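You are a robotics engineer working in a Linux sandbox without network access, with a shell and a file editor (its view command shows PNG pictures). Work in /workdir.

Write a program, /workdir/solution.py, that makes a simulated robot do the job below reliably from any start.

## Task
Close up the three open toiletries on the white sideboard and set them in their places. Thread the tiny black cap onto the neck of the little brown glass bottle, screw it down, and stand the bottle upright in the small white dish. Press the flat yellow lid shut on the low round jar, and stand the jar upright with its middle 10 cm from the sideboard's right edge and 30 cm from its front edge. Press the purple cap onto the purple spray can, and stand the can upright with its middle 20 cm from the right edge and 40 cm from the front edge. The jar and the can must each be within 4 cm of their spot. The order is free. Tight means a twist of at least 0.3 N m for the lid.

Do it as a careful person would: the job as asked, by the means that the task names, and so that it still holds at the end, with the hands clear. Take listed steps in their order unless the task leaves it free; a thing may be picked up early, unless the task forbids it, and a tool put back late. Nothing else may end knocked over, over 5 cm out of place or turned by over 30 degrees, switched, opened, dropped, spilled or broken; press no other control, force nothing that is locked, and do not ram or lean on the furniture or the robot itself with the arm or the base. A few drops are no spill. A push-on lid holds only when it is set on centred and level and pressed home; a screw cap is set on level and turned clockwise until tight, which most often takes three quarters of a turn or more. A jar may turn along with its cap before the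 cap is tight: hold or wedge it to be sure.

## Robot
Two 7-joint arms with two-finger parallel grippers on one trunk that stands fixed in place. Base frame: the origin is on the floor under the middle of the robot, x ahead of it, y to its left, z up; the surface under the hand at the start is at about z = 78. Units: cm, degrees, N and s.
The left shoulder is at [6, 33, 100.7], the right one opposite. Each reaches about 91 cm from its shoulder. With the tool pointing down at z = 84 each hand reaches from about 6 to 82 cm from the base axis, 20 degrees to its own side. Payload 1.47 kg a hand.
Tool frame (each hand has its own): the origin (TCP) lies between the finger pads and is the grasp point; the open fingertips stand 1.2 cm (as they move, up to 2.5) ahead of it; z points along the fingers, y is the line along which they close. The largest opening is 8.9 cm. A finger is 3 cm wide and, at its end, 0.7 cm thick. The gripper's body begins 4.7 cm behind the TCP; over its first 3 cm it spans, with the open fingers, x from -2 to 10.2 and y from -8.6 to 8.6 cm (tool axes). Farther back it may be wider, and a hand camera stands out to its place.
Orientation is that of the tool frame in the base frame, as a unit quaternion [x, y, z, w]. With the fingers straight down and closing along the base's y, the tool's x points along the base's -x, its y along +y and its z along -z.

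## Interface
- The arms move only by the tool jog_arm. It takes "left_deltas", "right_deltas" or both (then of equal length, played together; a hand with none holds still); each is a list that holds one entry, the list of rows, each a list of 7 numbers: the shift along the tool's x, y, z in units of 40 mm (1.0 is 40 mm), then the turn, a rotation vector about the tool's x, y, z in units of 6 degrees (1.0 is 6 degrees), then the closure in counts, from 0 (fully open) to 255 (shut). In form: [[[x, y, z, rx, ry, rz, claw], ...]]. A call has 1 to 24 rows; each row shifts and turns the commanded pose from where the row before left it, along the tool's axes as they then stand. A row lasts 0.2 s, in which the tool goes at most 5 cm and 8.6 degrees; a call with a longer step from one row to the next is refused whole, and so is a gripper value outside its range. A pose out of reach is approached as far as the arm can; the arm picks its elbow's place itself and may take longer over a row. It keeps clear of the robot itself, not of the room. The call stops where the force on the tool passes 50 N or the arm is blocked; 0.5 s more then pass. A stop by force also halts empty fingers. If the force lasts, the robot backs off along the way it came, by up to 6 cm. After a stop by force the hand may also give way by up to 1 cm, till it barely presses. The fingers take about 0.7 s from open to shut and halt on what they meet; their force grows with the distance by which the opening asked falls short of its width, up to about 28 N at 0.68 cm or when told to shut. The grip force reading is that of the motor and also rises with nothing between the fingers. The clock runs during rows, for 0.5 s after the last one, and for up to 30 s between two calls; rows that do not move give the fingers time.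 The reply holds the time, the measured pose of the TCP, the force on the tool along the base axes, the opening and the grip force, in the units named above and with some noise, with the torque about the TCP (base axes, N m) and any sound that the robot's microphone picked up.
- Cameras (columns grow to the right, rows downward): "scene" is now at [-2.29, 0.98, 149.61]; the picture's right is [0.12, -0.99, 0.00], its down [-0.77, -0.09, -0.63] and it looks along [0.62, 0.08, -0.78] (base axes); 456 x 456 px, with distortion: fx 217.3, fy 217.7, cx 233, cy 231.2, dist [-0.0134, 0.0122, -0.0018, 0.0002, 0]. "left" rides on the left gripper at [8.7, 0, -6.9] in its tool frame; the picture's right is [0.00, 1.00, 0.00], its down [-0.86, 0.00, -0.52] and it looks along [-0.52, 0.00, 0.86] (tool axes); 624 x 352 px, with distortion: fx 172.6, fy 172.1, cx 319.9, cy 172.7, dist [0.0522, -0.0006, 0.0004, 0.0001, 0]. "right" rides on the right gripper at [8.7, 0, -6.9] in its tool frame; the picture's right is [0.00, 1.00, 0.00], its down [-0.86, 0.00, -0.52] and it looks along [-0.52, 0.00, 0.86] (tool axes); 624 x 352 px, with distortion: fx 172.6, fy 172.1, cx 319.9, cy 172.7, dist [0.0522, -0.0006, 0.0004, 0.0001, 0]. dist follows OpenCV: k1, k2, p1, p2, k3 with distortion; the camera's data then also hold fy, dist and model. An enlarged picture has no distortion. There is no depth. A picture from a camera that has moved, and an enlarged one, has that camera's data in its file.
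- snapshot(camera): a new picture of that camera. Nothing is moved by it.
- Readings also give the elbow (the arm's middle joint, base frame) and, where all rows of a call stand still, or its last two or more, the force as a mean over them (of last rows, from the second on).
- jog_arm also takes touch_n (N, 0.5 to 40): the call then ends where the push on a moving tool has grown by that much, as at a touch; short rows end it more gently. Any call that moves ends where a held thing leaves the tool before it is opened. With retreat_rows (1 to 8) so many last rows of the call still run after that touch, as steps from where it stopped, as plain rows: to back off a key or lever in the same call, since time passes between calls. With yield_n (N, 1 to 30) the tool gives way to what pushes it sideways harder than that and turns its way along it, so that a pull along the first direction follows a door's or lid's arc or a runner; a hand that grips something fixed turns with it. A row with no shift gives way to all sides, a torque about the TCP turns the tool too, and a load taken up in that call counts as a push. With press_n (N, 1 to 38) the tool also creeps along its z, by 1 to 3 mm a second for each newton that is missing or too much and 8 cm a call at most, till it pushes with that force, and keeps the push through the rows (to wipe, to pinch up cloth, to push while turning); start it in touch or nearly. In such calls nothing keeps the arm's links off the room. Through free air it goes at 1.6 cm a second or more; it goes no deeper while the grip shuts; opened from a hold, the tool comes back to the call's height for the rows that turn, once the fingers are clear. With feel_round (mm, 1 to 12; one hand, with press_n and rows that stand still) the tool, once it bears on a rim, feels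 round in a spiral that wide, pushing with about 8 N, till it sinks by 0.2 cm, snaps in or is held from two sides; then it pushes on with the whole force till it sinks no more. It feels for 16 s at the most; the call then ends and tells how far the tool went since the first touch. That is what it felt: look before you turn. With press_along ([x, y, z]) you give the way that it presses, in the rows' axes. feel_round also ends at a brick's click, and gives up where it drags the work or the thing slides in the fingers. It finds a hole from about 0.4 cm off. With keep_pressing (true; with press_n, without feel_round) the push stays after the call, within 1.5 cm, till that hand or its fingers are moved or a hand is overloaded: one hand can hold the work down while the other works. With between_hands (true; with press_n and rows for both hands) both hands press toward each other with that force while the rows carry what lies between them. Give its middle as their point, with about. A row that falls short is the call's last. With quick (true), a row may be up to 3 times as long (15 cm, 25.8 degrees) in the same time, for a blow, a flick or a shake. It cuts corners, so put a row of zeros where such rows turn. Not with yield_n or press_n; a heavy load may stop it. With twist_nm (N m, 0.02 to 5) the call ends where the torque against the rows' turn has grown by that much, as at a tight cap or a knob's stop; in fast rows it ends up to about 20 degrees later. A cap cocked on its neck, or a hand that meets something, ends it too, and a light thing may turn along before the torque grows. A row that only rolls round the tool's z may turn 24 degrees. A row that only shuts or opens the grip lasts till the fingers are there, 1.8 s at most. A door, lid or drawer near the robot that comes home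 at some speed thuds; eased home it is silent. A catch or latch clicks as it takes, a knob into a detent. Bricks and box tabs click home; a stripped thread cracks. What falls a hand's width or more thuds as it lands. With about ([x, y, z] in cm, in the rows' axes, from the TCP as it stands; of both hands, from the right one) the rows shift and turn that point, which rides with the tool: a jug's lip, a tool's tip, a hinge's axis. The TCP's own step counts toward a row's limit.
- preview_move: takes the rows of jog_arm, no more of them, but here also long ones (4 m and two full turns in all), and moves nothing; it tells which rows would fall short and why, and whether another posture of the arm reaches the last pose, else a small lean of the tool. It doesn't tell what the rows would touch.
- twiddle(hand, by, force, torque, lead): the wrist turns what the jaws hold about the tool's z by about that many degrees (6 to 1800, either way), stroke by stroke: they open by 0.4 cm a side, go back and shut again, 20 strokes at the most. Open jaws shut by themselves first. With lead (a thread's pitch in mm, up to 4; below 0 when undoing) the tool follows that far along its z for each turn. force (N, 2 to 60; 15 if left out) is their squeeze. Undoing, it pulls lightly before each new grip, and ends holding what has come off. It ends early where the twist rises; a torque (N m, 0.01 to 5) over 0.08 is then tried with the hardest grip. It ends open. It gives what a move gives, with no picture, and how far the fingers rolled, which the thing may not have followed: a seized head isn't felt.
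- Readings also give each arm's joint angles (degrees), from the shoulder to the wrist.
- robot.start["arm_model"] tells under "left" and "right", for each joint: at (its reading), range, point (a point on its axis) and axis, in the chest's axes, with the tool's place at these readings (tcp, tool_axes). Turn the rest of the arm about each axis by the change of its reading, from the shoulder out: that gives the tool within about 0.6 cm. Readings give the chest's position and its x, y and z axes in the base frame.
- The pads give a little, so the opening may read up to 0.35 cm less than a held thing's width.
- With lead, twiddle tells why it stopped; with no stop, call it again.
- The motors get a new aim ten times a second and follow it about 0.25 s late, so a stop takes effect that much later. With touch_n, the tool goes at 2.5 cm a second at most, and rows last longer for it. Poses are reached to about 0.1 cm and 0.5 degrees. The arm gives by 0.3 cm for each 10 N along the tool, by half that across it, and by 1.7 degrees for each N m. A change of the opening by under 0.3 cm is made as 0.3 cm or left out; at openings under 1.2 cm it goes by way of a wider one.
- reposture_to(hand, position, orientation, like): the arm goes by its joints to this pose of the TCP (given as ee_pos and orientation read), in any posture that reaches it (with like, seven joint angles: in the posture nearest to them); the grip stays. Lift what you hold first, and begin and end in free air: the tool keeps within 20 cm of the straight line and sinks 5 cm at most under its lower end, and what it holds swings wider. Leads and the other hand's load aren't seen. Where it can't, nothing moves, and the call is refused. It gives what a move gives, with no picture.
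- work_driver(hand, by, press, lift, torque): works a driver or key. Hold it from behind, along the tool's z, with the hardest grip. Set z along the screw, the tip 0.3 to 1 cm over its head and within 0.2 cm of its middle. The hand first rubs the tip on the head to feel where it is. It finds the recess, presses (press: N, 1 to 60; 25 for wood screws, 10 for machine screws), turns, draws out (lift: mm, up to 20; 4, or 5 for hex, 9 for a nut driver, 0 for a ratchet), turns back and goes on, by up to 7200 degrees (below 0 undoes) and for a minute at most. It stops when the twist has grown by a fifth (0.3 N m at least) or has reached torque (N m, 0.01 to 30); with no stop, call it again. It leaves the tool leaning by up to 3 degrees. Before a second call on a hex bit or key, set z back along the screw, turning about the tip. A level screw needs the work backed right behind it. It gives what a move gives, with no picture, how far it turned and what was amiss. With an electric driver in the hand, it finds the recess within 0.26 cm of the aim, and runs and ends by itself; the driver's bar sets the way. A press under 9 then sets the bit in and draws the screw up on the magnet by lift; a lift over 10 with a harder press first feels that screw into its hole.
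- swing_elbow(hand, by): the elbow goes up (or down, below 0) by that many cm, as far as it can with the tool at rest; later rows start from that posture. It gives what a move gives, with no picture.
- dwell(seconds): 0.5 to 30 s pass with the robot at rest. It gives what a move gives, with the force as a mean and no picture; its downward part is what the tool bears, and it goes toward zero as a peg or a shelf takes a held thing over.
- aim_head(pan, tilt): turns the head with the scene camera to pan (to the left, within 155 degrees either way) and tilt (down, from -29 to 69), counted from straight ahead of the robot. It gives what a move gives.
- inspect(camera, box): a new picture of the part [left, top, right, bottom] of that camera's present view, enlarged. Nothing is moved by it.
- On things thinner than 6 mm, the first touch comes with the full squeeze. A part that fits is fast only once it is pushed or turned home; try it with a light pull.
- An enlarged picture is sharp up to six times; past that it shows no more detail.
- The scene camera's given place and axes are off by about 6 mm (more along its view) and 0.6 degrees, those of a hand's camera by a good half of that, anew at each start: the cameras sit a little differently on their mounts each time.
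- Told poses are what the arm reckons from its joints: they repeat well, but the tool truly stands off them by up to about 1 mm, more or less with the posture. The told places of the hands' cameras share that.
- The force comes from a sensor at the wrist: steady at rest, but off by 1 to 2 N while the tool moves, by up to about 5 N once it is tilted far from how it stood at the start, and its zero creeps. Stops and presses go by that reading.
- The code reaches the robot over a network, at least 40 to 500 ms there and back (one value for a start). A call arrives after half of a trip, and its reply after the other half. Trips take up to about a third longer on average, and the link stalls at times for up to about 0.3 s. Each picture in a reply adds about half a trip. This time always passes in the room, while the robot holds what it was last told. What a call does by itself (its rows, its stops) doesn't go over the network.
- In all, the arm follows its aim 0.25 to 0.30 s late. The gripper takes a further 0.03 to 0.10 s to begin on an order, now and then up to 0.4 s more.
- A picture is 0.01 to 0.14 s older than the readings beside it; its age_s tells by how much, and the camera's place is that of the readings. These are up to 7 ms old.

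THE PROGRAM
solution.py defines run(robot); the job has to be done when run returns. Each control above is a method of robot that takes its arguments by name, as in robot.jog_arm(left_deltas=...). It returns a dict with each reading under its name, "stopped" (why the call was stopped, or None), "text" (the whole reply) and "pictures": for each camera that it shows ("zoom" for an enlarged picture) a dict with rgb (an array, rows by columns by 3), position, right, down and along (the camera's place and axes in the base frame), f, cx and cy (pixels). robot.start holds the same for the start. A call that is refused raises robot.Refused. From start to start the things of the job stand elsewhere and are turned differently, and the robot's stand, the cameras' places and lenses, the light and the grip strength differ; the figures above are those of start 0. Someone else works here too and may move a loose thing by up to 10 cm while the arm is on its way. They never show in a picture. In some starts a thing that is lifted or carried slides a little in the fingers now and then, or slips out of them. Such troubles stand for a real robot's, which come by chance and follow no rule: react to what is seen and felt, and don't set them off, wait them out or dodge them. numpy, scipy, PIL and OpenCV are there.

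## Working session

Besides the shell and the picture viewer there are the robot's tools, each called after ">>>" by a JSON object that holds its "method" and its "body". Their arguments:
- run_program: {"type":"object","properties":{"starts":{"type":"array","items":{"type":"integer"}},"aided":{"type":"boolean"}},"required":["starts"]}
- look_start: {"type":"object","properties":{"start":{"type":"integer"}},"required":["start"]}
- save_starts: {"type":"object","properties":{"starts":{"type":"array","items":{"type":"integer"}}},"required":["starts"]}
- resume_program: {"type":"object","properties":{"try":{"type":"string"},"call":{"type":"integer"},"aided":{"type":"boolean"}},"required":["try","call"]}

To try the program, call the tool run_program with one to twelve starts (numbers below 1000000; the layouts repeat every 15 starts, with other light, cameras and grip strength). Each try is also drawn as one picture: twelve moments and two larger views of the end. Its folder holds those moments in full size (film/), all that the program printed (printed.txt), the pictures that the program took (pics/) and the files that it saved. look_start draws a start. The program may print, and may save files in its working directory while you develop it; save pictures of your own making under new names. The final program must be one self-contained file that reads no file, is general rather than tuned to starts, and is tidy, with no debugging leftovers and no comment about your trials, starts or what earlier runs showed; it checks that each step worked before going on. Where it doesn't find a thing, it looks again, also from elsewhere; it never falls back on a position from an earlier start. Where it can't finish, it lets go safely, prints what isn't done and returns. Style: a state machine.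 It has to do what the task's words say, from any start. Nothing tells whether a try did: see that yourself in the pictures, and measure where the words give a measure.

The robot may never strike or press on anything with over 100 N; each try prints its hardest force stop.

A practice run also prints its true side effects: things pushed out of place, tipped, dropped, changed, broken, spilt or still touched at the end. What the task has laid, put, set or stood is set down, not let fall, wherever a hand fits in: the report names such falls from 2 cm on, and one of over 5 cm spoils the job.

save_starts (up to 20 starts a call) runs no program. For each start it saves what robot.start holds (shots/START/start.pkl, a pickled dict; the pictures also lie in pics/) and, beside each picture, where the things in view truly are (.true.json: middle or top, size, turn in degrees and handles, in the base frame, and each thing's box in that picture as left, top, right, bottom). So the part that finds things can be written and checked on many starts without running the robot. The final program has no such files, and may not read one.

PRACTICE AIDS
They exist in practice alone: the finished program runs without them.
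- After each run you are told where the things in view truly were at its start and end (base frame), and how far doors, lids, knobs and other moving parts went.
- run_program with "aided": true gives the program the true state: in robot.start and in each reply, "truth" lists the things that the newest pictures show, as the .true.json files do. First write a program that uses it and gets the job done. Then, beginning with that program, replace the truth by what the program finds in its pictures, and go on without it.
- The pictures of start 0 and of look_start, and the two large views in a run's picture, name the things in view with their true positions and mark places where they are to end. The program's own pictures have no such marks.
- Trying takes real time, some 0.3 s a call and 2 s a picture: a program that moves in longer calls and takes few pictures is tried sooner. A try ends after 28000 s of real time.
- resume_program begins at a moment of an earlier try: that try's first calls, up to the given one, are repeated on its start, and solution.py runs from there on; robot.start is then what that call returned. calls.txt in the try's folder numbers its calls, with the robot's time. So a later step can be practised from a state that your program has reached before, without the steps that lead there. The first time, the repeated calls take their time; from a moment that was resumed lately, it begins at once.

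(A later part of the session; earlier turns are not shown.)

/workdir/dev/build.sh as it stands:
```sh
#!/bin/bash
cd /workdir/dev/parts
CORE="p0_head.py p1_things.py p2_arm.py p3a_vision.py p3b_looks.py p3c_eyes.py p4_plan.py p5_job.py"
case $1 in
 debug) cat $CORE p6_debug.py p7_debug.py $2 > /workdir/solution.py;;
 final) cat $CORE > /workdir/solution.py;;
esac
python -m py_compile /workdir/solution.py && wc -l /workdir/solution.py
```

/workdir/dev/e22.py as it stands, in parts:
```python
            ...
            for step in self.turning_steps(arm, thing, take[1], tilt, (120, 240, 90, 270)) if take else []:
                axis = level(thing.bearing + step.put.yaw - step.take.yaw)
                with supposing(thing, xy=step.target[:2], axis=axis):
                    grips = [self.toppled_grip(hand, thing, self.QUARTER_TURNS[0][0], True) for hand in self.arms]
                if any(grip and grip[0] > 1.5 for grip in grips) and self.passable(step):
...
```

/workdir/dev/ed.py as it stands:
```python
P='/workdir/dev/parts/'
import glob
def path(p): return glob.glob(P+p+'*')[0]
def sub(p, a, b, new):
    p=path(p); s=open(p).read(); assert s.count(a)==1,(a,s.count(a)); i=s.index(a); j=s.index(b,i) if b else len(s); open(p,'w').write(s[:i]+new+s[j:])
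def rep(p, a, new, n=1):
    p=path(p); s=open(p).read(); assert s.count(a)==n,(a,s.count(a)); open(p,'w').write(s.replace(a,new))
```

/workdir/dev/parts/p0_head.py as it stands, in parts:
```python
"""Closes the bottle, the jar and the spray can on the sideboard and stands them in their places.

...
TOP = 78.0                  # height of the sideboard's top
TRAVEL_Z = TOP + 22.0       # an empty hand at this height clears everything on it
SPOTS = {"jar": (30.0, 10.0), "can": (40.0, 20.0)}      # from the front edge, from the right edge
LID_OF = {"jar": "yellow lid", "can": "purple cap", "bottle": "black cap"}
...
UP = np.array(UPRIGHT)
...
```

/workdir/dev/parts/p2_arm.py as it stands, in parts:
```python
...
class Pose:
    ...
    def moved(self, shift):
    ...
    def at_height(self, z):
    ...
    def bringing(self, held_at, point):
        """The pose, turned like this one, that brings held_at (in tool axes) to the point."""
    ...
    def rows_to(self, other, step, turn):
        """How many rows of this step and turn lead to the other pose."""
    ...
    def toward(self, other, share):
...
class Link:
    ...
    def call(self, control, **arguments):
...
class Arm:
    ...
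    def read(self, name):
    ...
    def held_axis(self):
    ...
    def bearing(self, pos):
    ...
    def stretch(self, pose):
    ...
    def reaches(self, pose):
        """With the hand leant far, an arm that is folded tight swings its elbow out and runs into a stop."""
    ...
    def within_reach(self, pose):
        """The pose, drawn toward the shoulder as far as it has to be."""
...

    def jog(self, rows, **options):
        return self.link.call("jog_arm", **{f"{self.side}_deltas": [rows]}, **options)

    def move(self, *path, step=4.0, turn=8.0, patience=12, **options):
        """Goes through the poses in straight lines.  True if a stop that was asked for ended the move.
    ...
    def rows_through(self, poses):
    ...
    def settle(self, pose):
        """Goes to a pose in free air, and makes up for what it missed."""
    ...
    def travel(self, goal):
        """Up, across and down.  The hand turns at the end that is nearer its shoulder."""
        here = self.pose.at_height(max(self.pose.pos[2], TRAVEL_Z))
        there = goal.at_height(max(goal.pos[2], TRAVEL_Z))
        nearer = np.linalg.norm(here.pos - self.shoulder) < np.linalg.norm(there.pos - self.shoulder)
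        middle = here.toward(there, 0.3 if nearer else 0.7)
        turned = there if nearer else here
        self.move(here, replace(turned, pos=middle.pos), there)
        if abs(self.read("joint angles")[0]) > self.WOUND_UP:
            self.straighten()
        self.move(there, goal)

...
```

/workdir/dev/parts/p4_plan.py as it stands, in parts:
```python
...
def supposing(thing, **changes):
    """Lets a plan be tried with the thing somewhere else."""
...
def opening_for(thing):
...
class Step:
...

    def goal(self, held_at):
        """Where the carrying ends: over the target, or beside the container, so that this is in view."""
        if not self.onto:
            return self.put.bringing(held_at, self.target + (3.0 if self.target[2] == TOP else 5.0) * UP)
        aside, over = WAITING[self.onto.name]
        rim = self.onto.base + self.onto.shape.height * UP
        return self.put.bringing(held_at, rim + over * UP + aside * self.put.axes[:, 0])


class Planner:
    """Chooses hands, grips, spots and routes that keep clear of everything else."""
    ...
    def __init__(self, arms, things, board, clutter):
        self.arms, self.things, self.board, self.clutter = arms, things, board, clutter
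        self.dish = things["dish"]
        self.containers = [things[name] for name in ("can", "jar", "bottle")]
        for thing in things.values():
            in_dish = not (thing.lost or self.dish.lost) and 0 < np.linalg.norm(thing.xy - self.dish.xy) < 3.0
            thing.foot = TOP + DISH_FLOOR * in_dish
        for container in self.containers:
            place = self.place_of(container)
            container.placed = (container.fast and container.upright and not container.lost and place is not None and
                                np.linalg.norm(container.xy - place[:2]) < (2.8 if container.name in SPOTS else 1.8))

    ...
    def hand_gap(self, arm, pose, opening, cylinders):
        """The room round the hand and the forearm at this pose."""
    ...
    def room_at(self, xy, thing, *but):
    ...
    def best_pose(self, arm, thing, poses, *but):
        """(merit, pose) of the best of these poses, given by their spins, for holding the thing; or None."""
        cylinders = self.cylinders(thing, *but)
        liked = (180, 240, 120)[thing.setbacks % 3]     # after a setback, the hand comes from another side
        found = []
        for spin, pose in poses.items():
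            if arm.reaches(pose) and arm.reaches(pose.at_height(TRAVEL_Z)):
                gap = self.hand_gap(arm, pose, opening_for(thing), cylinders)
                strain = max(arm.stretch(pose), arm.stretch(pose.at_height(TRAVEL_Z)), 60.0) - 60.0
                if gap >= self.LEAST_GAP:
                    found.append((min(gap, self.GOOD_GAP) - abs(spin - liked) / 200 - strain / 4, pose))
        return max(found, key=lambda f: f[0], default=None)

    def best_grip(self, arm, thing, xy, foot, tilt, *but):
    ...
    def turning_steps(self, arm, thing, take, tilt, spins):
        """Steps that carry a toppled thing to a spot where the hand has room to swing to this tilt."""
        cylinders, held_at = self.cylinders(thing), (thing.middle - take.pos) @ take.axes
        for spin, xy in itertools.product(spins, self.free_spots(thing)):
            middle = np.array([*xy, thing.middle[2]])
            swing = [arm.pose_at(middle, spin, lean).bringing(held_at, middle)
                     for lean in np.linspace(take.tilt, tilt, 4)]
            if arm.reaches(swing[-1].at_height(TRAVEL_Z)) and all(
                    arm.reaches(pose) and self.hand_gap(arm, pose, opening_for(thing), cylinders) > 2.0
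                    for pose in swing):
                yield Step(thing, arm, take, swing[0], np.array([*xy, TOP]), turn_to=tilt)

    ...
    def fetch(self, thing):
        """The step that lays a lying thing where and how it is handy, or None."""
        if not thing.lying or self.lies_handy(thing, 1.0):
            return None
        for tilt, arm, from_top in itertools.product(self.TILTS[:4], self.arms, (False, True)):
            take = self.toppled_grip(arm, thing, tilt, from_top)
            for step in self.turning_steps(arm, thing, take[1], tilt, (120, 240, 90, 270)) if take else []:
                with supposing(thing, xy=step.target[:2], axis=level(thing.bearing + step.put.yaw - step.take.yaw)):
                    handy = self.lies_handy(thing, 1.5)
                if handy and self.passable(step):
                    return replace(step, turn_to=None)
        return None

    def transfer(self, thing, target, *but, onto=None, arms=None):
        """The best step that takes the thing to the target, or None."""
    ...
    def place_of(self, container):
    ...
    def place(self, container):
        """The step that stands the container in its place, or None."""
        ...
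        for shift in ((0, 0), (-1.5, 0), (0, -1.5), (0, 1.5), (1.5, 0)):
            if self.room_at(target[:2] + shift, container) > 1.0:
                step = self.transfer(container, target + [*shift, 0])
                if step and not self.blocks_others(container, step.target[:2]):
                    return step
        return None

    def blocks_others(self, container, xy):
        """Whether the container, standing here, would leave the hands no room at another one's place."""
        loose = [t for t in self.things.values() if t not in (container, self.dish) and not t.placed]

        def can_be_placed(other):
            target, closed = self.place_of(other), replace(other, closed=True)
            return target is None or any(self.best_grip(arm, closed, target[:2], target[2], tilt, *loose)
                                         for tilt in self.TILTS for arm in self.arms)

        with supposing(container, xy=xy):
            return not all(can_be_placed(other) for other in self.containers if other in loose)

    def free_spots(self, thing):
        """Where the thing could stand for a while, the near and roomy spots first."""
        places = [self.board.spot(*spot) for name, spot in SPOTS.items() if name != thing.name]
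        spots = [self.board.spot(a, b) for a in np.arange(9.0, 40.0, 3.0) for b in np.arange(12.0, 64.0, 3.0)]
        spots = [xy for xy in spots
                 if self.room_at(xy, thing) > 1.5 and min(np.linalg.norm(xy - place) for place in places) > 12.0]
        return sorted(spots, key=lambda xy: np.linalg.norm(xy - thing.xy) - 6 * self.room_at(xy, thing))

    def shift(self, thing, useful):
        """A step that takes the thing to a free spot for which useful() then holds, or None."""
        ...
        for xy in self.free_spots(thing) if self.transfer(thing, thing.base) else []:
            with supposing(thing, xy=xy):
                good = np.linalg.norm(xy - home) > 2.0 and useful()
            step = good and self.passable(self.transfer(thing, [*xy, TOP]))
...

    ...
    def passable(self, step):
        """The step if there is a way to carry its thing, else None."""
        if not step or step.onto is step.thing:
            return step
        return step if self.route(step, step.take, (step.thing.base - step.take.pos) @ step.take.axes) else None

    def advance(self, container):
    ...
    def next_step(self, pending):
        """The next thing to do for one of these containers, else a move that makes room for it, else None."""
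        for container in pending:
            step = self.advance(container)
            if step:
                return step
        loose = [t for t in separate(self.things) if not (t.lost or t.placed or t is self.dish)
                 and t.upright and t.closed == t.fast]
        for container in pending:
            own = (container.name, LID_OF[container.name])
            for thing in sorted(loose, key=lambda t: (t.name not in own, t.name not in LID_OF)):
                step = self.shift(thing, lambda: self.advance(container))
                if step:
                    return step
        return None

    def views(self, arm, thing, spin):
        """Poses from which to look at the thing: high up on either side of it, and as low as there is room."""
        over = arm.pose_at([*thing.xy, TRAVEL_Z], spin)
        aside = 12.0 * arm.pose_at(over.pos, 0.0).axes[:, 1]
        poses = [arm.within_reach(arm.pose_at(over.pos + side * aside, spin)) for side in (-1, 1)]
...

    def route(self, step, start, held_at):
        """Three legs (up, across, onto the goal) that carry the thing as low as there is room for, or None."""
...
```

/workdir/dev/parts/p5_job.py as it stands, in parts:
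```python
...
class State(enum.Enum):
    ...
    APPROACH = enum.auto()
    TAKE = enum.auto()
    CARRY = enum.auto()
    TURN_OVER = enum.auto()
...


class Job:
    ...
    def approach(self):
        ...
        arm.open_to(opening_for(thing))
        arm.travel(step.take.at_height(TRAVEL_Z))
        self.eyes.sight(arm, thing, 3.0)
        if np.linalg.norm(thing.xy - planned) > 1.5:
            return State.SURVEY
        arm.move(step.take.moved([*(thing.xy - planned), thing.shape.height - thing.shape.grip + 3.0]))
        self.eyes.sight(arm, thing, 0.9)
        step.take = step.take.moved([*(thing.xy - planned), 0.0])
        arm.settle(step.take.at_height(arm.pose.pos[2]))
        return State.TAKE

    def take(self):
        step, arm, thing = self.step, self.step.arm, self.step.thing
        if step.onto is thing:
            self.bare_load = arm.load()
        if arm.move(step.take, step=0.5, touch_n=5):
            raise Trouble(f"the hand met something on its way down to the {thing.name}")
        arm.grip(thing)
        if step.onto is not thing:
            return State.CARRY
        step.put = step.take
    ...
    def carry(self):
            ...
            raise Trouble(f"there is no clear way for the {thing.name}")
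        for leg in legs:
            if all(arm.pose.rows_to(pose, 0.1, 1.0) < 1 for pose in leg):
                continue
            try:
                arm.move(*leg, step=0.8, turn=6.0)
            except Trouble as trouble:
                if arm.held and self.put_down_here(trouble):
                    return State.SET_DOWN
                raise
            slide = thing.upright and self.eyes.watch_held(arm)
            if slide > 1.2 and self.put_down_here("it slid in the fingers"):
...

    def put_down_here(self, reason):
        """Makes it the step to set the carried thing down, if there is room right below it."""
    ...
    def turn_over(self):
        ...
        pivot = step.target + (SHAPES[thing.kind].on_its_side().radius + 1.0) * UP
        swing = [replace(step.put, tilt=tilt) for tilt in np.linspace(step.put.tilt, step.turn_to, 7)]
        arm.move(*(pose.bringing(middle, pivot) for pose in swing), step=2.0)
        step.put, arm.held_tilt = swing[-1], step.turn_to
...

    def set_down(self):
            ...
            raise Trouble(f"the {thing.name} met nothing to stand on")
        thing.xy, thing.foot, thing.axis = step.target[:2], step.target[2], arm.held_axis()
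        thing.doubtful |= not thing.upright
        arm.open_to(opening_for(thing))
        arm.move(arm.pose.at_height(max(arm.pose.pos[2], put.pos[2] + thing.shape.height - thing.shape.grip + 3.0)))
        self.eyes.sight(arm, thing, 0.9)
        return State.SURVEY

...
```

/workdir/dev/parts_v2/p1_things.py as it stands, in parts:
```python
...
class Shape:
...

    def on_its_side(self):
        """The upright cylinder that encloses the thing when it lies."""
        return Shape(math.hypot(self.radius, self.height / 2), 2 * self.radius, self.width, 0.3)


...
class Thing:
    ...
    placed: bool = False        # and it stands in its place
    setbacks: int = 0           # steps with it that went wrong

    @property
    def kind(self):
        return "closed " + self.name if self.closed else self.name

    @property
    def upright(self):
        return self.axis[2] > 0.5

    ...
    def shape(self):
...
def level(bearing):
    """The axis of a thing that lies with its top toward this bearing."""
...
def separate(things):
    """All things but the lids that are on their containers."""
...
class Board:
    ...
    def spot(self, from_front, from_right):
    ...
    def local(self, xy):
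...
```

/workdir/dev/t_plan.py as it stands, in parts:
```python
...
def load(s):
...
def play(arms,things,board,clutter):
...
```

>>> {"method": "resume_program", "body": {"try": "043_start7001", "call": 254, "aided": true}}

```text
start 7001: the program ran to its end; ended at 472 s after 2 calls; force stops 0; side effects: none; picture: runs/047_start7001/film.png
truly, at the start (base frame, cm): oil dropper bottle middle [56.9, -22.3, 82.0], turned 148.0 degrees; trinket dish middle [82.3, -12.1, 79.2], turned -22.0 degrees; body butter jar middle [47.4, -17.1, 80.5], turned -107.0 degrees; white sideboard top top [58.0, 35.0, 78.0], turned -90.0 degrees; hair spray can middle [45.7, 16.3, 85.7], turned -168.0 degrees; lid middle [36.0, 10.0, 80.1], turned -90.0 degrees; lid middle [37.0, -5.0, 78.9], turned -90.0 degrees; lid middle [36.0, -20.0, 78.5], turned -90.0 degrees
truly, at the end (base frame, cm): oil dropper bottle middle [45.5, -7.2, 82.0], turned 124.0 degrees; trinket dish middle [82.3, -12.1, 79.2], turned -22.0 degrees; body butter jar middle [54.3, -30.4, 80.5], turned 145.0 degrees; white sideboard top top [58.0, 35.0, 78.0], turned -90.0 degrees; hair spray can middle [64.2, -20.4, 85.7], turned 153.0 degrees; lid middle [45.5, -7.2, 85.5], turned -106.0 degrees; lid middle [64.2, -20.4, 92.4], turned -129.0 degrees; lid middle [54.3, -30.4, 82.8], turned 159.0 degrees; hairbrush middle [62.4, 24.0, 79.6], turned 1.0 degrees; hair clump middle [69.6, 24.2, 81.4]; hairbrush middle [61.3, 38.6, 79.6], turned 9.0 degrees
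truly, parts that move: sideboard right door turns from 0 (shut) to 88 (open) degrees: 0 at the start, 0 to 0 on the way, 0 at the end; sideboard top drawer slides from 0 (shut) to 400 (open) mm: 0 at the start, 0 to 0 on the way, 0 at the end
Pose(pos=array([44.95, -8.03, 91.33]), yaw=-116.58288206840824, tilt=-61.8129409059805) [106.8, -52.8, -91.2, 161.3, -4.2, -18.6, -62.4]
right hand would fall short: row 3, 4 (row 3: joint 1 at its end (1 is at the shoulder); short by 2.1 cm and 6.0 degrees; another posture of the arm reaches the last pose)
right hand would fall short: row 18, 19, 20, 21, 22, 23, 24 (row 18: joint 1 at its end (1 is at the shoulder); short by 2.1 cm and 6.0 degrees; another posture of the arm reaches the last pose)
```

```bash
cd /workdir/dev; cat > e24.py <<'EOF'
from ed import *
# things
rep('p1_things.py' if False else 'p0_head.py','"""Closes the bottle','"""Closes the bottle')
import glob
def where(text):
    return [p.split('/')[-1] for p in sorted(glob.glob(P+'p[0-5]*')) if text in open(p).read()][0]
def r(a,b,n=1): rep(where(a),a,b,n)
r('''    setbacks: int = 0           # steps with it that went wrong
''','''    setbacks: int = 0           # steps with it that went wrong
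    barred: tuple = ()          # (arm, tilt) with which it cannot be carried from where it stands
''')
r('''    def on_its_side(self):
''','''    @property
    def clear_of(self):
        """The shift that takes the open fingers from their grip to well over its top."""
        return (self.height - self.grip + 3.0) * UP

    def on_its_side(self):
''')
# arm
r('''    def jog(self, rows, **options):
''','''    def high_over(self, pose):
        return self.within_reach(pose.at_height(max(pose.pos[2], TRAVEL_Z)))

    def could_follow(self, *path):
        """Whether the arm, from its present posture, would get through all these poses."""
        poses = [last.toward(pose, share) for last, pose in zip((self.pose, *path), path) for share in (0.5, 1.0)]
        reply = self.link.call("preview_move", **{f"{self.side}_deltas": [self.rows_through(poses)]})
        return "fall short" not in reply["text"]

    def jog(self, rows, **options):
''')
r('''        here = self.pose.at_height(max(self.pose.pos[2], TRAVEL_Z))
        there = goal.at_height(max(goal.pos[2], TRAVEL_Z))
''','''        here, there = self.high_over(self.pose), self.high_over(goal)
''')
# planner
r('''    def goal(self, held_at):
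''','''    def swing(self):
        """The hand's turn from the tilt of the grip to the one at which it lets go."""
        last = self.put.tilt if self.turn_to is None else self.turn_to
        return [replace(self.put, tilt=tilt) for tilt in np.linspace(self.put.tilt, last, 7)]

    def goal(self, held_at):
''')
r('''            if arm.reaches(pose) and arm.reaches(pose.at_height(TRAVEL_Z)):
                gap = self.hand_gap(arm, pose, opening_for(thing), cylinders)
                strain = max(arm.stretch(pose), arm.stretch(pose.at_height(TRAVEL_Z)), 60.0) - 60.0
                if gap >= self.LEAST_GAP:
                    found.append((min(gap, self.GOOD_GAP) - abs(spin - liked) / 200 - strain / 4, pose))
''','''            over = pose.moved(thing.shape.clear_of)
            if arm.reaches(pose) and arm.reaches(over) and (arm, pose.tilt) not in thing.barred:
                gap = self.hand_gap(arm, pose, opening_for(thing), cylinders)
                strain = max(arm.stretch(pose), arm.stretch(over), 60.0) - 60.0
                twist = abs(spin - liked) * (1 + (pose.tilt / 40) ** 2)
                if gap >= self.LEAST_GAP:
                    found.append((min(gap, self.GOOD_GAP) - twist / 200 - strain / 4, pose))
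''')
r('''            if arm.reaches(swing[-1].at_height(TRAVEL_Z)) and all(
                    arm.reaches(pose) and self.hand_gap(arm, pose, opening_for(thing), cylinders) > 2.0
                    for pose in swing):
''','''            if all(arm.reaches(pose) and arm.reaches(pose.moved(6.0 * UP))
                   and self.hand_gap(arm, pose, opening_for(thing), cylinders) > 2.0 for pose in swing):
''')
r('''            with supposing(thing, xy=xy):
                good =''','''            with supposing(thing, xy=xy, barred=()):
                good =''')
r('''                with supposing(thing, xy=step.target[:2], axis=level(thing.bearing + step.put.yaw - step.take.yaw)):
''','''                axis = level(thing.bearing + step.put.yaw - step.take.yaw)
                with supposing(thing, xy=step.target[:2], axis=axis, barred=()):
''')
r('''        if not step or step.onto is step.thing:
            return step
        return step if self.route(step, step.take, (step.thing.base - step.take.pos) @ step.take.axes) else None
''','''        return step if step and self.whole_way(step) else None

    def whole_way(self, step):
        """The poses of the hand from the grip till it is clear of the thing again, or None."""
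        if step.onto is step.thing:
            return [step.take]
        held_at = (step.thing.base - step.take.pos) @ step.take.axes
        legs = self.route(step, step.take, held_at)
        end = step.put.bringing(held_at, step.target)
        end = end if step.turn_to is None else replace(end, tilt=step.turn_to)
        return legs and [step.take, *itertools.chain(*legs), end, end.moved(step.thing.shape.clear_of)]
''')
# job
r('''        arm.travel(step.take.at_height(TRAVEL_Z))
''','''        arm.travel(arm.high_over(step.take))
''')
r('''        arm.move(step.take.moved([*(thing.xy - planned), thing.shape.height - thing.shape.grip + 3.0]))
''','''        arm.move(step.take.moved(thing.shape.clear_of + [*(thing.xy - planned), 0.0]))
''')
r('''        arm.settle(step.take.at_height(arm.pose.pos[2]))
        return State.TAKE
''','''        arm.settle(step.take.at_height(arm.pose.pos[2]))
        return State.REHEARSE

    def rehearse(self):
        """Asks the robot whether the arm, in the posture that it has taken, would get the thing all the way."""
        step, arm, thing = self.step, self.step.arm, self.step.thing
        way = self.planner.whole_way(step)
        if way and arm.could_follow(*way):
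            return State.TAKE
        thing.barred += ((arm, step.take.tilt),)
        return State.SURVEY
''')
r('''    TAKE = enum.auto()
''','''    REHEARSE = enum.auto()
    TAKE = enum.auto()
''')
r('''        for leg in legs:
            if all(arm.pose.rows_to(pose, 0.1, 1.0) < 1 for pose in leg):
                continue
            try:
                arm.move(*leg, step=0.8, turn=6.0)
            except Trouble as trouble:
                if arm.held and self.put_down_here(trouble):
                    return State.SET_DOWN
                raise
''','''        way_back = []
        for leg in legs:
            if all(arm.pose.rows_to(pose, 0.1, 1.0) < 1 for pose in leg):
                continue
            try:
                for pose in leg:
                    arm.move(pose, step=0.8, turn=6.0)
                    way_back.insert(0, pose)
            except Trouble as trouble:
                if not arm.held:
                    raise
                arm.move(*way_back, step=0.8, turn=6.0)
                if self.put_down_here(trouble):
                    return State.SET_DOWN
                raise
''')
r('''        swing = [replace(step.put, tilt=tilt) for tilt in np.linspace(step.put.tilt, step.turn_to, 7)]
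''','''        swing = [replace(step.put, tilt=tilt) for tilt in np.linspace(step.put.tilt, step.turn_to, 7)]
''')
r('''    def swing(self):
        """The hand's turn from the tilt of the grip to the one at which it lets go."""
        last = self.put.tilt if self.turn_to is None else self.turn_to
        return [replace(self.put, tilt=tilt) for tilt in np.linspace(self.put.tilt, last, 7)]

''','')
r('''        thing.xy, thing.foot, thing.axis = step.target[:2], step.target[2], arm.held_axis()
''','''        thing.xy, thing.foot, thing.axis, thing.barred = step.target[:2], step.target[2], arm.held_axis(), ()
''')
r('''put.pos[2] + thing.shape.height - thing.shape.grip + 3.0)))
''','''put.moved(thing.shape.clear_of).pos[2])))
''')
EOF
python e24.py && ./build.sh final && python lint.py; python t_plan.py
```

```text
1708 /workdir/solution.py
long [] trail []
once []
triple []
[]
0 1s yel+R jarR canL>47,30 pur+L canR-25 botL>56,0 bla+R botL-62
1 1s pur+L canR-25 yel+R jarR-15 botL-55>58,-8 bla+R botL-25
2 1s pur+L canR-25 yel+R jarR botR>48,9 bla+R botL
3 1s pur+L canR-25 yel+R jarR botL>58,7 bla+R botR-25
4 1s pur+L canR yel+R jarR botL>43,0 bla+R botL-25
5 1s pur+L canR yel+R jarR botL>52,0 bla+R botL-15
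6 1s pur+L canR-25 yel+R jarR botL>53,9 bla+R botL-35
7 1s pur+L canR-35 yel+R jarR botL>53,7 bla+R botR-62
8 1s pur+L canR-25 yel+R jarR botL>56,0 bla+R botL-15
9 1s pur+L canR-15 yel+R jarR-15 botR-25>57,-6 bla+R botL-15
10 1s pur+L canR-15 yel+R jarR botR>49,-10 bla+R botR-25
11 1s pur+L canR yel+R jarR botR-15>52,-10 bla+R botR-25
12 1s pur+R canR yel+R jarR botR>43,-3 bla+R botL-35
13 1s pur+L canR-35 yel+R jarR botR>57,-5 bla+R botL-15
14 1s pur+L canR-25 yel+R jarR botR-25>56,-6 bla+R botL-15
```

```bash
cd /workdir/dev; cat > t_merit.py <<'EOF'
from t_plan import *
for s,bx in ((0,(56,0)),(7,(53,7)),(11,(45.4,-7.3)),(12,(43,-3))):
    arms,things,board,clutter=load(s)
    for n in LID_OF: things[n].closed=things[n].fast=True
    for n in SPOTS: things[n].xy=board.spot(*SPOTS[n])
    b=things['bottle']; b.xy=np.array(bx,float)
    P=Planner(arms,things,board,clutter); t=P.place_of(b)
    for arm in arms:
        for tilt in P.TILTS:
            put=P.best_grip(arm,b,t[:2],t[2],tilt); take=P.best_grip(arm,b,b.xy,b.foot,tilt)
            sp=lambda p:round(arm.sign*(p.yaw-arm.bearing(p.pos)))
            if put: print(s,arm.side,tilt,'put %.2f'%put[0],sp(put[1]),'%.1f'%arm.stretch(put[1]),'take',take and ('%.2f'%take[0],sp(take[1]),'%.1f'%arm.stretch(take[1])))
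EOF
python t_merit.py
```

```text
0 left -62.0 put 0.78 180 60.1 take ('2.50', 180, '36.1')
7 left -62.0 put 0.07 180 63.0 take ('1.73', 134, '34.6')
7 right -62.0 put 0.17 195 61.5 take ('2.50', 180, '37.8')
11 left -62.0 put -0.08 180 63.6 take ('2.50', 180, '32.8')
11 right -25.0 put 0.38 180 61.4 take ('2.50', 180, '29.3')
11 right -35.0 put -0.32 135 62.3 take ('2.10', 135, '30.8')
11 right -62.0 put 0.30 210 55.7 take ('1.48', 119, '33.7')
12 left -35.0 put 0.85 180 58.3 take ('2.50', 180, '30.7')
12 left -62.0 put 0.55 165 54.5 take ('1.73', 134, '32.7')
```

```bash
cd /workdir/dev; cat >> ed.py <<'EOF'
def where(text):
    return [p.split('/')[-1] for p in sorted(glob.glob(P+'p[0-5]*')) if text in open(p).read()][0]
def r(a,b,n=1): rep(where(a),a,b,n)
EOF
cat > e25.py <<'EOF'
from ed import *
r('''            return self.transfer(container, target) if free else None
''','''            return self.transfer(container, target, self.dish) if free else None
''')
r('''        loose = [t for t in self.things.values() if t not in (container, self.dish) and not t.placed]
''','''        loose = [t for t in self.things.values() if t is not container and not t.placed]
''')
r('''            thing.xy, thing.axis = found.xy, found.axis
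        thing.lost =''','''            thing.xy, thing.axis, thing.barred = found.xy, found.axis, ()
        thing.lost =''')
EOF
python e25.py && ./build.sh final && python lint.py; python t_merit.py; python t_plan.py; head -30 t_moved.py
```

```text
1708 /workdir/solution.py
long [] trail []
once []
triple []
[]
0 left -62.0 put 0.78 180 60.1 take ('2.50', 180, '36.1')
7 left -62.0 put 0.07 180 63.0 take ('1.73', 134, '34.6')
7 right -62.0 put 0.17 195 61.5 take ('2.50', 180, '37.8')
11 left -62.0 put -0.08 180 63.6 take ('2.50', 180, '32.8')
11 right -25.0 put 0.38 180 61.4 take ('2.50', 180, '29.3')
11 right -35.0 put -0.32 135 62.3 take ('2.10', 135, '30.8')
11 right -62.0 put 0.30 210 55.7 take ('1.48', 119, '33.7')
12 left -35.0 put 0.85 180 58.3 take ('2.50', 180, '30.7')
12 left -62.0 put 0.55 165 54.5 take ('1.73', 134, '32.7')
0 1s yel+R jarR canL>47,30 pur+L canR-25 botL>56,0 bla+R botL-55
1 1s pur+L canR-25 yel+R jarR-15 botL-55>58,-8 bla+R botL-35
2 1s pur+L canR-25 yel+R jarR botR>48,9 bla+R botL-15
3 1s pur+L canR-25 yel+R jarR botL>58,7 bla+R botL-35
4 1s pur+L canR yel+R jarR botL>43,0 bla+R botL-25
5 1s pur+L canR yel+R jarR botL>52,0 bla+R botL-15
6 1s pur+L canR-25 yel+R jarR botL>53,9 bla+R botL-35
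7 1s pur+L canR-35 yel+R jarR botL>53,7 bla+R botR-55
8 1s pur+L canR-25 yel+R jarR botL>56,0 bla+R botL-15
9 1s pur+L canR-15 yel+R jarR-15 botR-25>57,-6 bla+R botL-15
10 1s pur+L canR-15 yel+R jarR botR>49,-10 bla+R botR-25
11 1s pur+L canR yel+R jarR botR-15>52,-10 bla+R botR-25
12 1s pur+R canR yel+R jarR botR>43,-3 bla+R botL-45
13 1s pur+L canR-35 yel+R jarR botR>57,-5 bla+R botL-15
14 1s pur+L canR-25 yel+R jarR botR-25>56,-6 bla+R botL-25
import glob,pickle,numpy as np
for r in sorted(glob.glob('/workdir/runs/01[3-9]*')):
    prev=None
    for f in sorted(glob.glob(r+'/*.pkl')):
        d=pickle.load(open(f,'rb')); T=d['truth']; tag=f.split('/')[-1][:-4]
        if prev:
            for n,t in T.items():
                if n in prev and 'centre' in t and n in ('yellow lid','purple cap','black cap','jar','can','bottle','dish'):
                    dd=np.array(t['centre'])-prev[n]['centre']
                    own=n.replace(' ','') in tag or {'yellow lid':'jar','purple cap':'can','black cap':'bottle'}.get(n,'#') in tag
                    if np.linalg.norm(dd[:2])>0.6 and not (own and tag.split('_')[1] in('heldcarried','heldview','set','closed','screwed')) and not (own and 'under' in tag and n in('yellow lid','purple cap','black cap')): print(r[-12:],tag,n,dd.round(1))
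        prev=T
```

```bash
cd /workdir/dev; cat > t_rand.py <<'EOF'
import sys
from t_plan import *
rng=np.random.default_rng(int(sys.argv[1])); bad=0; n=int(sys.argv[2])
for k in range(n):
    s=int(rng.integers(15)); arms,things,board,clutter=load(s)
    for t in things.values():
        if t.name in LID_OF or t.name=='dish' or rng.random()<0.3:
            for _ in range(50):
                a=rng.uniform(0,2*np.pi); xy=t.xy+rng.uniform(0,10)*np.array([np.cos(a),np.sin(a)]); loc=board.local(xy)
                if Planner(arms,things,board,clutter).room_at(xy,t)>1.5 and 3+t.shape.radius<loc[0]<60 and loc[1]>3+t.shape.radius: t.xy=xy; break
    pos={n[:3]:t.xy.round().astype(int).tolist() for n,t in things.items()}
    out=play(arms,things,board,clutter)
    if 'STUCK' in out or len(out.split())>12 or int(out.split('s')[0])>15: bad+=1; print(s,board.corner.round(),pos,out,flush=True)
print('bad',bad,'of',n)
EOF
(timeout 560 python t_rand.py 0 70 > /tmp/f0.txt 2>&1 &) ; timeout 560 python t_rand.py 1 70 > /tmp/f1.txt 2>&1; sleep 10; cat /tmp/f0.txt /tmp/f1.txt | cut -c1-330
```

```text
9 [ 30. -30.] {'yel': [41, -10], 'pur': [44, 29], 'can': [52, 12], 'bot': [64, -15], 'jar': [48, -20], 'dis': [76, 8], 'bla': [42, 5]} 1s pur+L canR-15 yel+R jarR-15 STUCK {'bottle': [64.0, -15.0]}
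14 [ 35. -30.] {'yel': [46, -10], 'pur': [46, 20], 'can': [73, 10], 'bot': [75, -6], 'jar': [58, -21], 'dis': [77, 19], 'bla': [47, 5]} 1s yel+R jarR canL-15>68,9 pur+L canR-25 STUCK {'bottle': [75.0, -6.0]}
```

```bash
sleep 240; cat /tmp/f0.txt /tmp/f1.txt | cut -c1-330; pgrep -f t_rand
```

```text
9 [ 30. -30.] {'yel': [41, -10], 'pur': [44, 29], 'can': [52, 12], 'bot': [64, -15], 'jar': [48, -20], 'dis': [76, 8], 'bla': [42, 5]} 1s pur+L canR-15 yel+R jarR-15 STUCK {'bottle': [64.0, -15.0]}
14 [ 35. -30.] {'yel': [46, -10], 'pur': [46, 20], 'can': [73, 10], 'bot': [75, -6], 'jar': [58, -21], 'dis': [77, 19], 'bla': [47, 5]} 1s yel+R jarR canL-15>68,9 pur+L canR-25 STUCK {'bottle': [75.0, -6.0]}
```

```bash
cd /workdir/dev; python - <<'EOF'
s=open('t_rand.py').read()
s=s.replace("import sys\n","import sys,signal,traceback\ndef alarm(*a): raise TimeoutError\nsignal.signal(signal.SIGALRM,alarm)\n")
s=s.replace("    out=play(arms,things,board,clutter)\n","""    signal.alarm(25)
    try: out=play(arms,things,board,clutter)
    except TimeoutError: out='99s SLOW '+' '.join(f.name for f in traceback.extract_tb(sys.exc_info()[2])[1:8])+str({n[:3]:(t.xy.round().astype(int).tolist(),t.fast) for n,t in things.items() if n in LID_OF})
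    signal.alarm(0)
""")
open('t_rand.py','w').write(s)
EOF
export OMP_NUM_THREADS=1 OPENBLAS_NUM_THREADS=1; (timeout 500 python t_rand.py 0 70 > /tmp/f0.txt 2>&1 &) ; timeout 500 python t_rand.py 1 70 > /tmp/f1.txt 2>&1; sleep 30; cat /tmp/f0.txt /tmp/f1.txt | cut -c1-380
```

```text
9 [ 30. -30.] {'yel': [41, -10], 'pur': [44, 29], 'can': [52, 12], 'bot': [64, -15], 'jar': [48, -20], 'dis': [76, 8], 'bla': [42, 5]} 1s pur+L canR-15 yel+R jarR-15 STUCK {'bottle': [64.0, -15.0]}
14 [ 35. -30.] {'yel': [46, -10], 'pur': [46, 20], 'can': [73, 10], 'bot': [75, -6], 'jar': [58, -21], 'dis': [77, 19], 'bla': [47, 5]} 1s yel+R jarR canL-15>68,9 pur+L canR-25 STUCK {'bottle': [75.0, -6.0]}
7 [ 35. -35.] {'yel': [46, -15], 'pur': [46, 15], 'can': [72, 22], 'bot': [58, 9], 'jar': [55, -23], 'dis': [94, -5], 'bla': [51, 4]} 99s SLOW play next_step shift <lambda> advance place transfer{'can': ([71, 19], True), 'bot': ([58, 9], False), 'jar': ([55, -23], True)}
9 [ 30. -30.] {'yel': [41, -10], 'pur': [41, 20], 'can': [50, 3], 'bot': [64, -11], 'jar': [51, -13], 'dis': [74, 14], 'bla': [42, 5]} 1s pur+L canR-15 yel+R jarR STUCK {'bottle': [64.0, -11.0]}
7 [ 35. -35.] {'yel': [46, -15], 'pur': [44, 13], 'can': [68, 11], 'bot': [58, 10], 'jar': [55, -14], 'dis': [93, -8], 'bla': [47, 0]} 99s SLOW play next_step shift <lambda> advance place transfer{'can': ([68, 11], True), 'bot': ([58, 10], False), 'jar': ([55, -14], True)}
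1 [ 40. -35.] {'yel': [51, -15], 'pur': [51, 15], 'can': [49, 25], 'bot': [74, -17], 'jar': [71, -10], 'dis': [74, 6], 'bla': [44, -3]} 1s pur+L canR-25 jarL-45>70,-8 yel+R jarR-25 STUCK {'bottle': [74.0, -17.0]}
bad 6 of 70
7 [ 35. -35.] {'yel': [45, -15], 'pur': [46, 15], 'can': [65, 9], 'bot': [57, 2], 'jar': [60, -5], 'dis': [94, -3], 'bla': [47, 0]} 99s SLOW play next_step shift <lambda> advance place transfer{'can': ([65, 9], True), 'bot': ([57, 2], False), 'jar': ([60, -5], True)}
bad 1 of 70
```

```bash
cd /workdir/dev; cat > e26.py <<'EOF'
from ed import *
sub('p4_plan.py','    def blocks_others(self','    def free_spots(','''    def blocks_others(self, container, xy):
        """Whether the container, standing here, would be in the way of a hand that takes or places another thing."""
        loose = [t for t in self.things.values() if t is not container and not t.placed]
        stops = [(t, t.base) for t in separate(self.things) if t in loose and not t.lost and t is not self.dish]
        stops += [(replace(c, closed=True), self.place_of(c)) for c in self.containers if c in loose]

        def least_lean(thing, foot, *but):
            return next((-tilt for tilt, arm in itertools.product(self.TILTS, self.arms)
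                         if self.best_grip(arm, thing, foot[:2], foot[2], tilt, *loose, *but)), 90.0)

        def hindered(thing, foot):
            lean = least_lean(thing, foot)
            return lean > (35.0 if thing.name in LID_OF else 0.0) and lean > least_lean(thing, foot, container)

        with supposing(container, xy=xy):
            return any(hindered(thing, foot) for thing, foot in stops if foot is not None)

''')
EOF
python e26.py && ./build.sh final && python lint.py; export OMP_NUM_THREADS=1 OPENBLAS_NUM_THREADS=1; python t_plan.py; (timeout 450 python t_rand.py 0 70 > /tmp/f0.txt 2>&1 &) ; timeout 450 python t_rand.py 1 70 > /tmp/f1.txt 2>&1; sleep 30; cat /tmp/f0.txt /tmp/f1.txt | cut -c1-380
```

```text
1713 /workdir/solution.py
long [] trail []
once []
triple []
[]
0 1s yel+R jarR canL>47,30 pur+L canR-25 botL>56,0 bla+R botL-55
1 1s pur+L canR-25 yel+R jarR-15 botL-55>58,-8 bla+R botL-35
2 1s pur+L canR-25 yel+R jarR botR>48,9 bla+R botL-15
3 1s pur+L canR-25 yel+R jarR botL>58,7 bla+R botL-35
4 1s pur+L canR yel+R jarR botL>43,0 bla+R botL-25
5 1s pur+L canR yel+R jarR botL>52,0 bla+R botL-15
6 1s pur+L canR-25 yel+R jarR botL>53,9 bla+R botL-35
7 1s pur+L canR-35 yel+R jarR botL>53,7 bla+R botR-55
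8 1s pur+L canR-25 yel+R jarR botL>56,0 bla+R botL-15
9 1s pur+L canR-15 yel+R jarR-15 botR-25>57,-6 bla+R botL-15
10 1s pur+L canR-15 yel+R jarR botR>49,-10 bla+R botR-25
11 1s pur+L canR yel+R jarR botR-15>52,-10 bla+R botR-25
12 1s pur+R canR yel+R jarR botR>43,-3 bla+R botL-45
13 1s pur+L canR-35 yel+R jarR botR>57,-5 bla+R botL-15
14 1s pur+L canR-25 yel+R jarR botR-25>56,-6 bla+R botL-25
11 [ 25. -40.] {'yel': [36, -20], 'pur': [32, 14], 'can': [39, 12], 'bot': [59, -19], 'jar': [48, -17], 'dis': [84, -16], 'bla': [37, -5]} 99s SLOW play next_step shift <lambda> advance place transfer{'can': ([43, 11], True), 'bot': ([59, -19], False), 'jar': ([55, -30], True)}
14 [ 35. -30.] {'yel': [46, -10], 'pur': [46, 20], 'can': [73, 10], 'bot': [75, -6], 'jar': [58, -21], 'dis': [77, 19], 'bla': [47, 5]} 17s yel+R jarR canL-15>68,9 pur+L botR-25>68,0 canR-25 botR-15>56,0 bla+R botL-15
7 [ 35. -35.] {'yel': [46, -15], 'pur': [46, 15], 'can': [72, 22], 'bot': [58, 9], 'jar': [55, -23], 'dis': [94, -5], 'bla': [51, 4]} 3s yel+R jarR canL-15>71,19 pur+L canR-45 botL>56,-5 bla+R STUCK {'bottle': [56.0, -5.0]}
7 [ 35. -35.] {'yel': [46, -15], 'pur': [44, 13], 'can': [68, 11], 'bot': [58, 10], 'jar': [55, -14], 'dis': [93, -8], 'bla': [47, 0]} 3s pur+L canR-25 yel+R jarR botL>53,10 bla+R STUCK {'bottle': [53.0, 10.0]}
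10 [ 25. -40.] {'yel': [36, -20], 'pur': [36, 10], 'can': [36, 24], 'bot': [56, -14], 'jar': [51, -27], 'dis': [85, -12], 'bla': [39, -1]} 99s SLOW play next_step shift <lambda> advance place transfer{'can': ([36, 24], True), 'bot': ([56, -14], False), 'jar': ([55, -30], True)}
bad 5 of 70
7 [ 35. -35.] {'yel': [45, -15], 'pur': [46, 15], 'can': [65, 9], 'bot': [57, 2], 'jar': [60, -5], 'dis': [94, -3], 'bla': [47, 0]} 3s pur+L canR-25 yel+L jarR botL>53,7 bla+R STUCK {'bottle': [53.0, 7.0]}
7 [ 35. -35.] {'yel': [46, -15], 'pur': [43, 9], 'can': [74, 13], 'bot': [56, -4], 'jar': [55, -23], 'dis': [87, -11], 'bla': [47, 0]} 99s SLOW play next_step shift <lambda> advance place blocks_others{'can': ([68, 13], True), 'bot': ([56, -4], False), 'jar': ([65, -25], True)}
7 [ 35. -35.] {'yel': [46, -15], 'pur': [47, 23], 'can': [65, 9], 'bot': [56, 4], 'jar': [66, -15], 'dis': [85, -5], 'bla': [47, 0]} 99s SLOW play next_step shift <lambda> advance place transfer{'can': ([65, 9], True), 'bot': ([56, 4], False), 'jar': ([65, -25], True)}
10 [ 25. -40.] {'yel': [36, -20], 'pur': [36, 10], 'can': [43, 20], 'bot': [53, -14], 'jar': [51, -24], 'dis': [84, -14], 'bla': [34, -1]} 99s SLOW play next_step shift <lambda> advance place transfer{'can': ([43, 20], True), 'bot': ([53, -14], False), 'jar': ([55, -30], True)}
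bad 4 of 70
```

```bash
cd /workdir/dev; cat > e27.py <<'EOF'
from ed import *
sub('p4_plan.py','    def blocks_others(self','    def free_spots(','''    def blocks_others(self, container, xy):
        """Whether the container, standing here, would be in the way of a hand that places or takes another thing."""
        loose = [t for t in separate(self.things) if not (t is container or t.placed or t.lost or t is self.dish)]
        stops = [(replace(c, closed=True), self.place_of(c)) for c in self.containers if c in loose]
        for thing, foot in stops + [(t, t.base) for t in loose]:
            if foot is not None:
                with supposing(container, xy=xy):
                    lean = self.least_lean(thing, foot, container)
                if lean > (35.0 if thing.name in LID_OF else 0.0) and lean > self.least_lean(thing, foot):
                    return True
        return False

    def least_lean(self, thing, foot, *staying):
        """How far a hand has to lean to hold the thing here, when only these and the placed things stand about."""
        case = (thing.kind, *foot, *(tuple(t.xy) for t in staying))
        if case not in self.leans:
            gone = [t for t in self.things.values() if not (t.placed or t in staying)]
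            self.leans[case] = next((-tilt for tilt, arm in itertools.product(self.TILTS, self.arms)
                                     if self.best_grip(arm, thing, foot[:2], foot[2], tilt, *gone)), 90.0)
        return self.leans[case]

''')
r('''        self.dish = things["dish"]
''','''        self.dish, self.leans = things["dish"], {}
''')
r('''            if self.room_at(target[:2] + shift, container) > 1.0:
                step = self.transfer(container, target + [*shift, 0])
                if step and not self.blocks_others(container, step.target[:2]):
                    return step
''','''            xy = target[:2] + shift
            free = self.room_at(xy, container) > 1.0 and not self.blocks_others(container, xy)
            step = free and self.transfer(container, np.array([*xy, TOP]))
            if step:
                return step
''')
EOF
python e27.py && ./build.sh final && python lint.py; export OMP_NUM_THREADS=1 OPENBLAS_NUM_THREADS=1; (timeout 500 python t_rand.py 0 70 > /tmp/f0.txt 2>&1 &) ; timeout 500 python t_rand.py 1 70 > /tmp/f1.txt 2>&1; sleep 30; cat /tmp/f0.txt /tmp/f1.txt | cut -c1-380
```

```text
1718 /workdir/solution.py
long [] trail []
once []
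triple []
[]
7 [ 35. -35.] {'yel': [46, -15], 'pur': [46, 15], 'can': [72, 22], 'bot': [58, 9], 'jar': [55, -23], 'dis': [94, -5], 'bla': [51, 4]} 3s yel+R jarR canL-15>71,19 pur+L canR-45 botL>56,-5 bla+R STUCK {'bottle': [56.0, -5.0]}
7 [ 35. -35.] {'yel': [46, -15], 'pur': [44, 13], 'can': [68, 11], 'bot': [58, 10], 'jar': [55, -14], 'dis': [93, -8], 'bla': [47, 0]} 2s pur+L canR-25 yel+R jarR botL>53,10 bla+R STUCK {'bottle': [53.0, 10.0]}
10 [ 25. -40.] {'yel': [36, -20], 'pur': [36, 10], 'can': [36, 24], 'bot': [56, -14], 'jar': [51, -27], 'dis': [85, -12], 'bla': [39, -1]} 2s pur+L yel+R jarR STUCK {'can': [36.0, 24.0], 'bottle': [56.0, -14.0]}
bad 3 of 70
7 [ 35. -35.] {'yel': [45, -15], 'pur': [46, 15], 'can': [65, 9], 'bot': [57, 2], 'jar': [60, -5], 'dis': [94, -3], 'bla': [47, 0]} 2s pur+L canR-25 yel+L jarR botL>53,7 bla+R STUCK {'bottle': [53.0, 7.0]}
10 [ 25. -40.] {'yel': [36, -20], 'pur': [36, 10], 'can': [43, 20], 'bot': [53, -14], 'jar': [51, -24], 'dis': [84, -14], 'bla': [34, -1]} 2s pur+L yel+R jarR STUCK {'can': [43.0, 20.0], 'bottle': [53.0, -14.0]}
bad 2 of 70
```

```bash
cd /workdir/dev; cat > e28.py <<'EOF'
from ed import *
sub('p4_plan.py','''        for container in pending:
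            own = (''','    def views(','''        for container in pending:
            own = (container.name, LID_OF[container.name])
            for thing in sorted(loose, key=lambda t: (t.name not in own, t.name not in LID_OF)):
                step = self.shift(thing, lambda: self.advance(container))
                if step:
                    return step
        for container, other in itertools.product(pending, loose):      # the first of two such moves
            if container in loose and other is not container and not self.advance_without(container, other):
                step = self.shift(container, lambda: self.advance_without(container, other))
                if step:
                    return step
        return None

    def advance_without(self, container, other):
        with supposing(other, lost=True):
            return self.advance(container)

''')
EOF
python e28.py && ./build.sh final && python lint.py; export OMP_NUM_THREADS=1 OPENBLAS_NUM_THREADS=1; (timeout 520 python t_rand.py 0 110 > /tmp/f0.txt 2>&1 &) ; timeout 520 python t_rand.py 1 110 > /tmp/f1.txt 2>&1; sleep 30; cat /tmp/f0.txt /tmp/f1.txt | grep -v "'dis': \[9[2-9]" | cut -c1-380
```

```text
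1727 /workdir/solution.py
long [] trail []
once []
triple []
[]
3 [ 40. -35.] {'yel': [51, -15], 'pur': [49, 18], 'can': [58, 20], 'bot': [53, 11], 'jar': [60, -24], 'dis': [76, -10], 'bla': [52, 0]} 2s yel+R jarR canL>61,19 pur+L botL>49,10 bla+R botR-25 STUCK {'can': [61.0, 19.0]}
bad 3 of 110
3 [ 40. -35.] {'yel': [51, -15], 'pur': [51, 15], 'can': [50, 26], 'bot': [70, 8], 'jar': [63, -21], 'dis': [83, -10], 'bla': [52, 0]} 4s pur+L yel+R jarR botL-15>58,7 canL-15>70,16 bla+R botR-35 STUCK {'can': [70.0, 16.0]}
3 [ 40. -35.] {'yel': [51, -15], 'pur': [54, 16], 'can': [56, 26], 'bot': [60, 6], 'jar': [62, -18], 'dis': [78, -11], 'bla': [45, 1]} 4s pur+L yel+R jarR botL>58,7 canL-15>70,16 bla+R botR-25 STUCK {'can': [70.0, 16.0]}
bad 3 of 110
```

```bash
cd /workdir/dev; export OMP_NUM_THREADS=1; ./build.sh final >/dev/null; python t_plan.py | cut -c1-100 | md5sum; python t_plan.py; ./build.sh debug
```

```text
423a4fcaf45058f61efacda64b3f18e9  -
0 1s yel+R jarR canL>47,30 pur+L canR-25 botL>56,0 bla+R botL-55
1 1s pur+L canR-25 yel+R jarR-15 botL-55>58,-8 bla+R botL-35
2 1s pur+L canR-25 yel+R jarR botR>48,9 bla+R botL-15
3 1s pur+L canR-25 yel+R jarR botL>58,7 bla+R botL-35
4 1s pur+L canR yel+R jarR botL>43,0 bla+R botL-25
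5 1s pur+L canR yel+R jarR botL>52,0 bla+R botL-15
6 1s pur+L canR-25 yel+R jarR botL>53,9 bla+R botL-35
7 1s pur+L canR-35 yel+R jarR botL>53,7 bla+R botR-55
8 1s pur+L canR-25 yel+R jarR botL>56,0 bla+R botL-15
9 1s pur+L canR-15 yel+R jarR-15 botR-25>57,-6 bla+R botL-15
10 1s pur+L canR-15 yel+R jarR botR>49,-10 bla+R botR-25
11 1s pur+L canR yel+R jarR botR-15>52,-10 bla+R botR-25
12 1s pur+R canR yel+R jarR botR>43,-3 bla+R botL-45
13 1s pur+L canR-35 yel+R jarR botR>57,-5 bla+R botL-15
14 1s pur+L canR-25 yel+R jarR botR-25>56,-6 bla+R botL-25
1827 /workdir/solution.py
```

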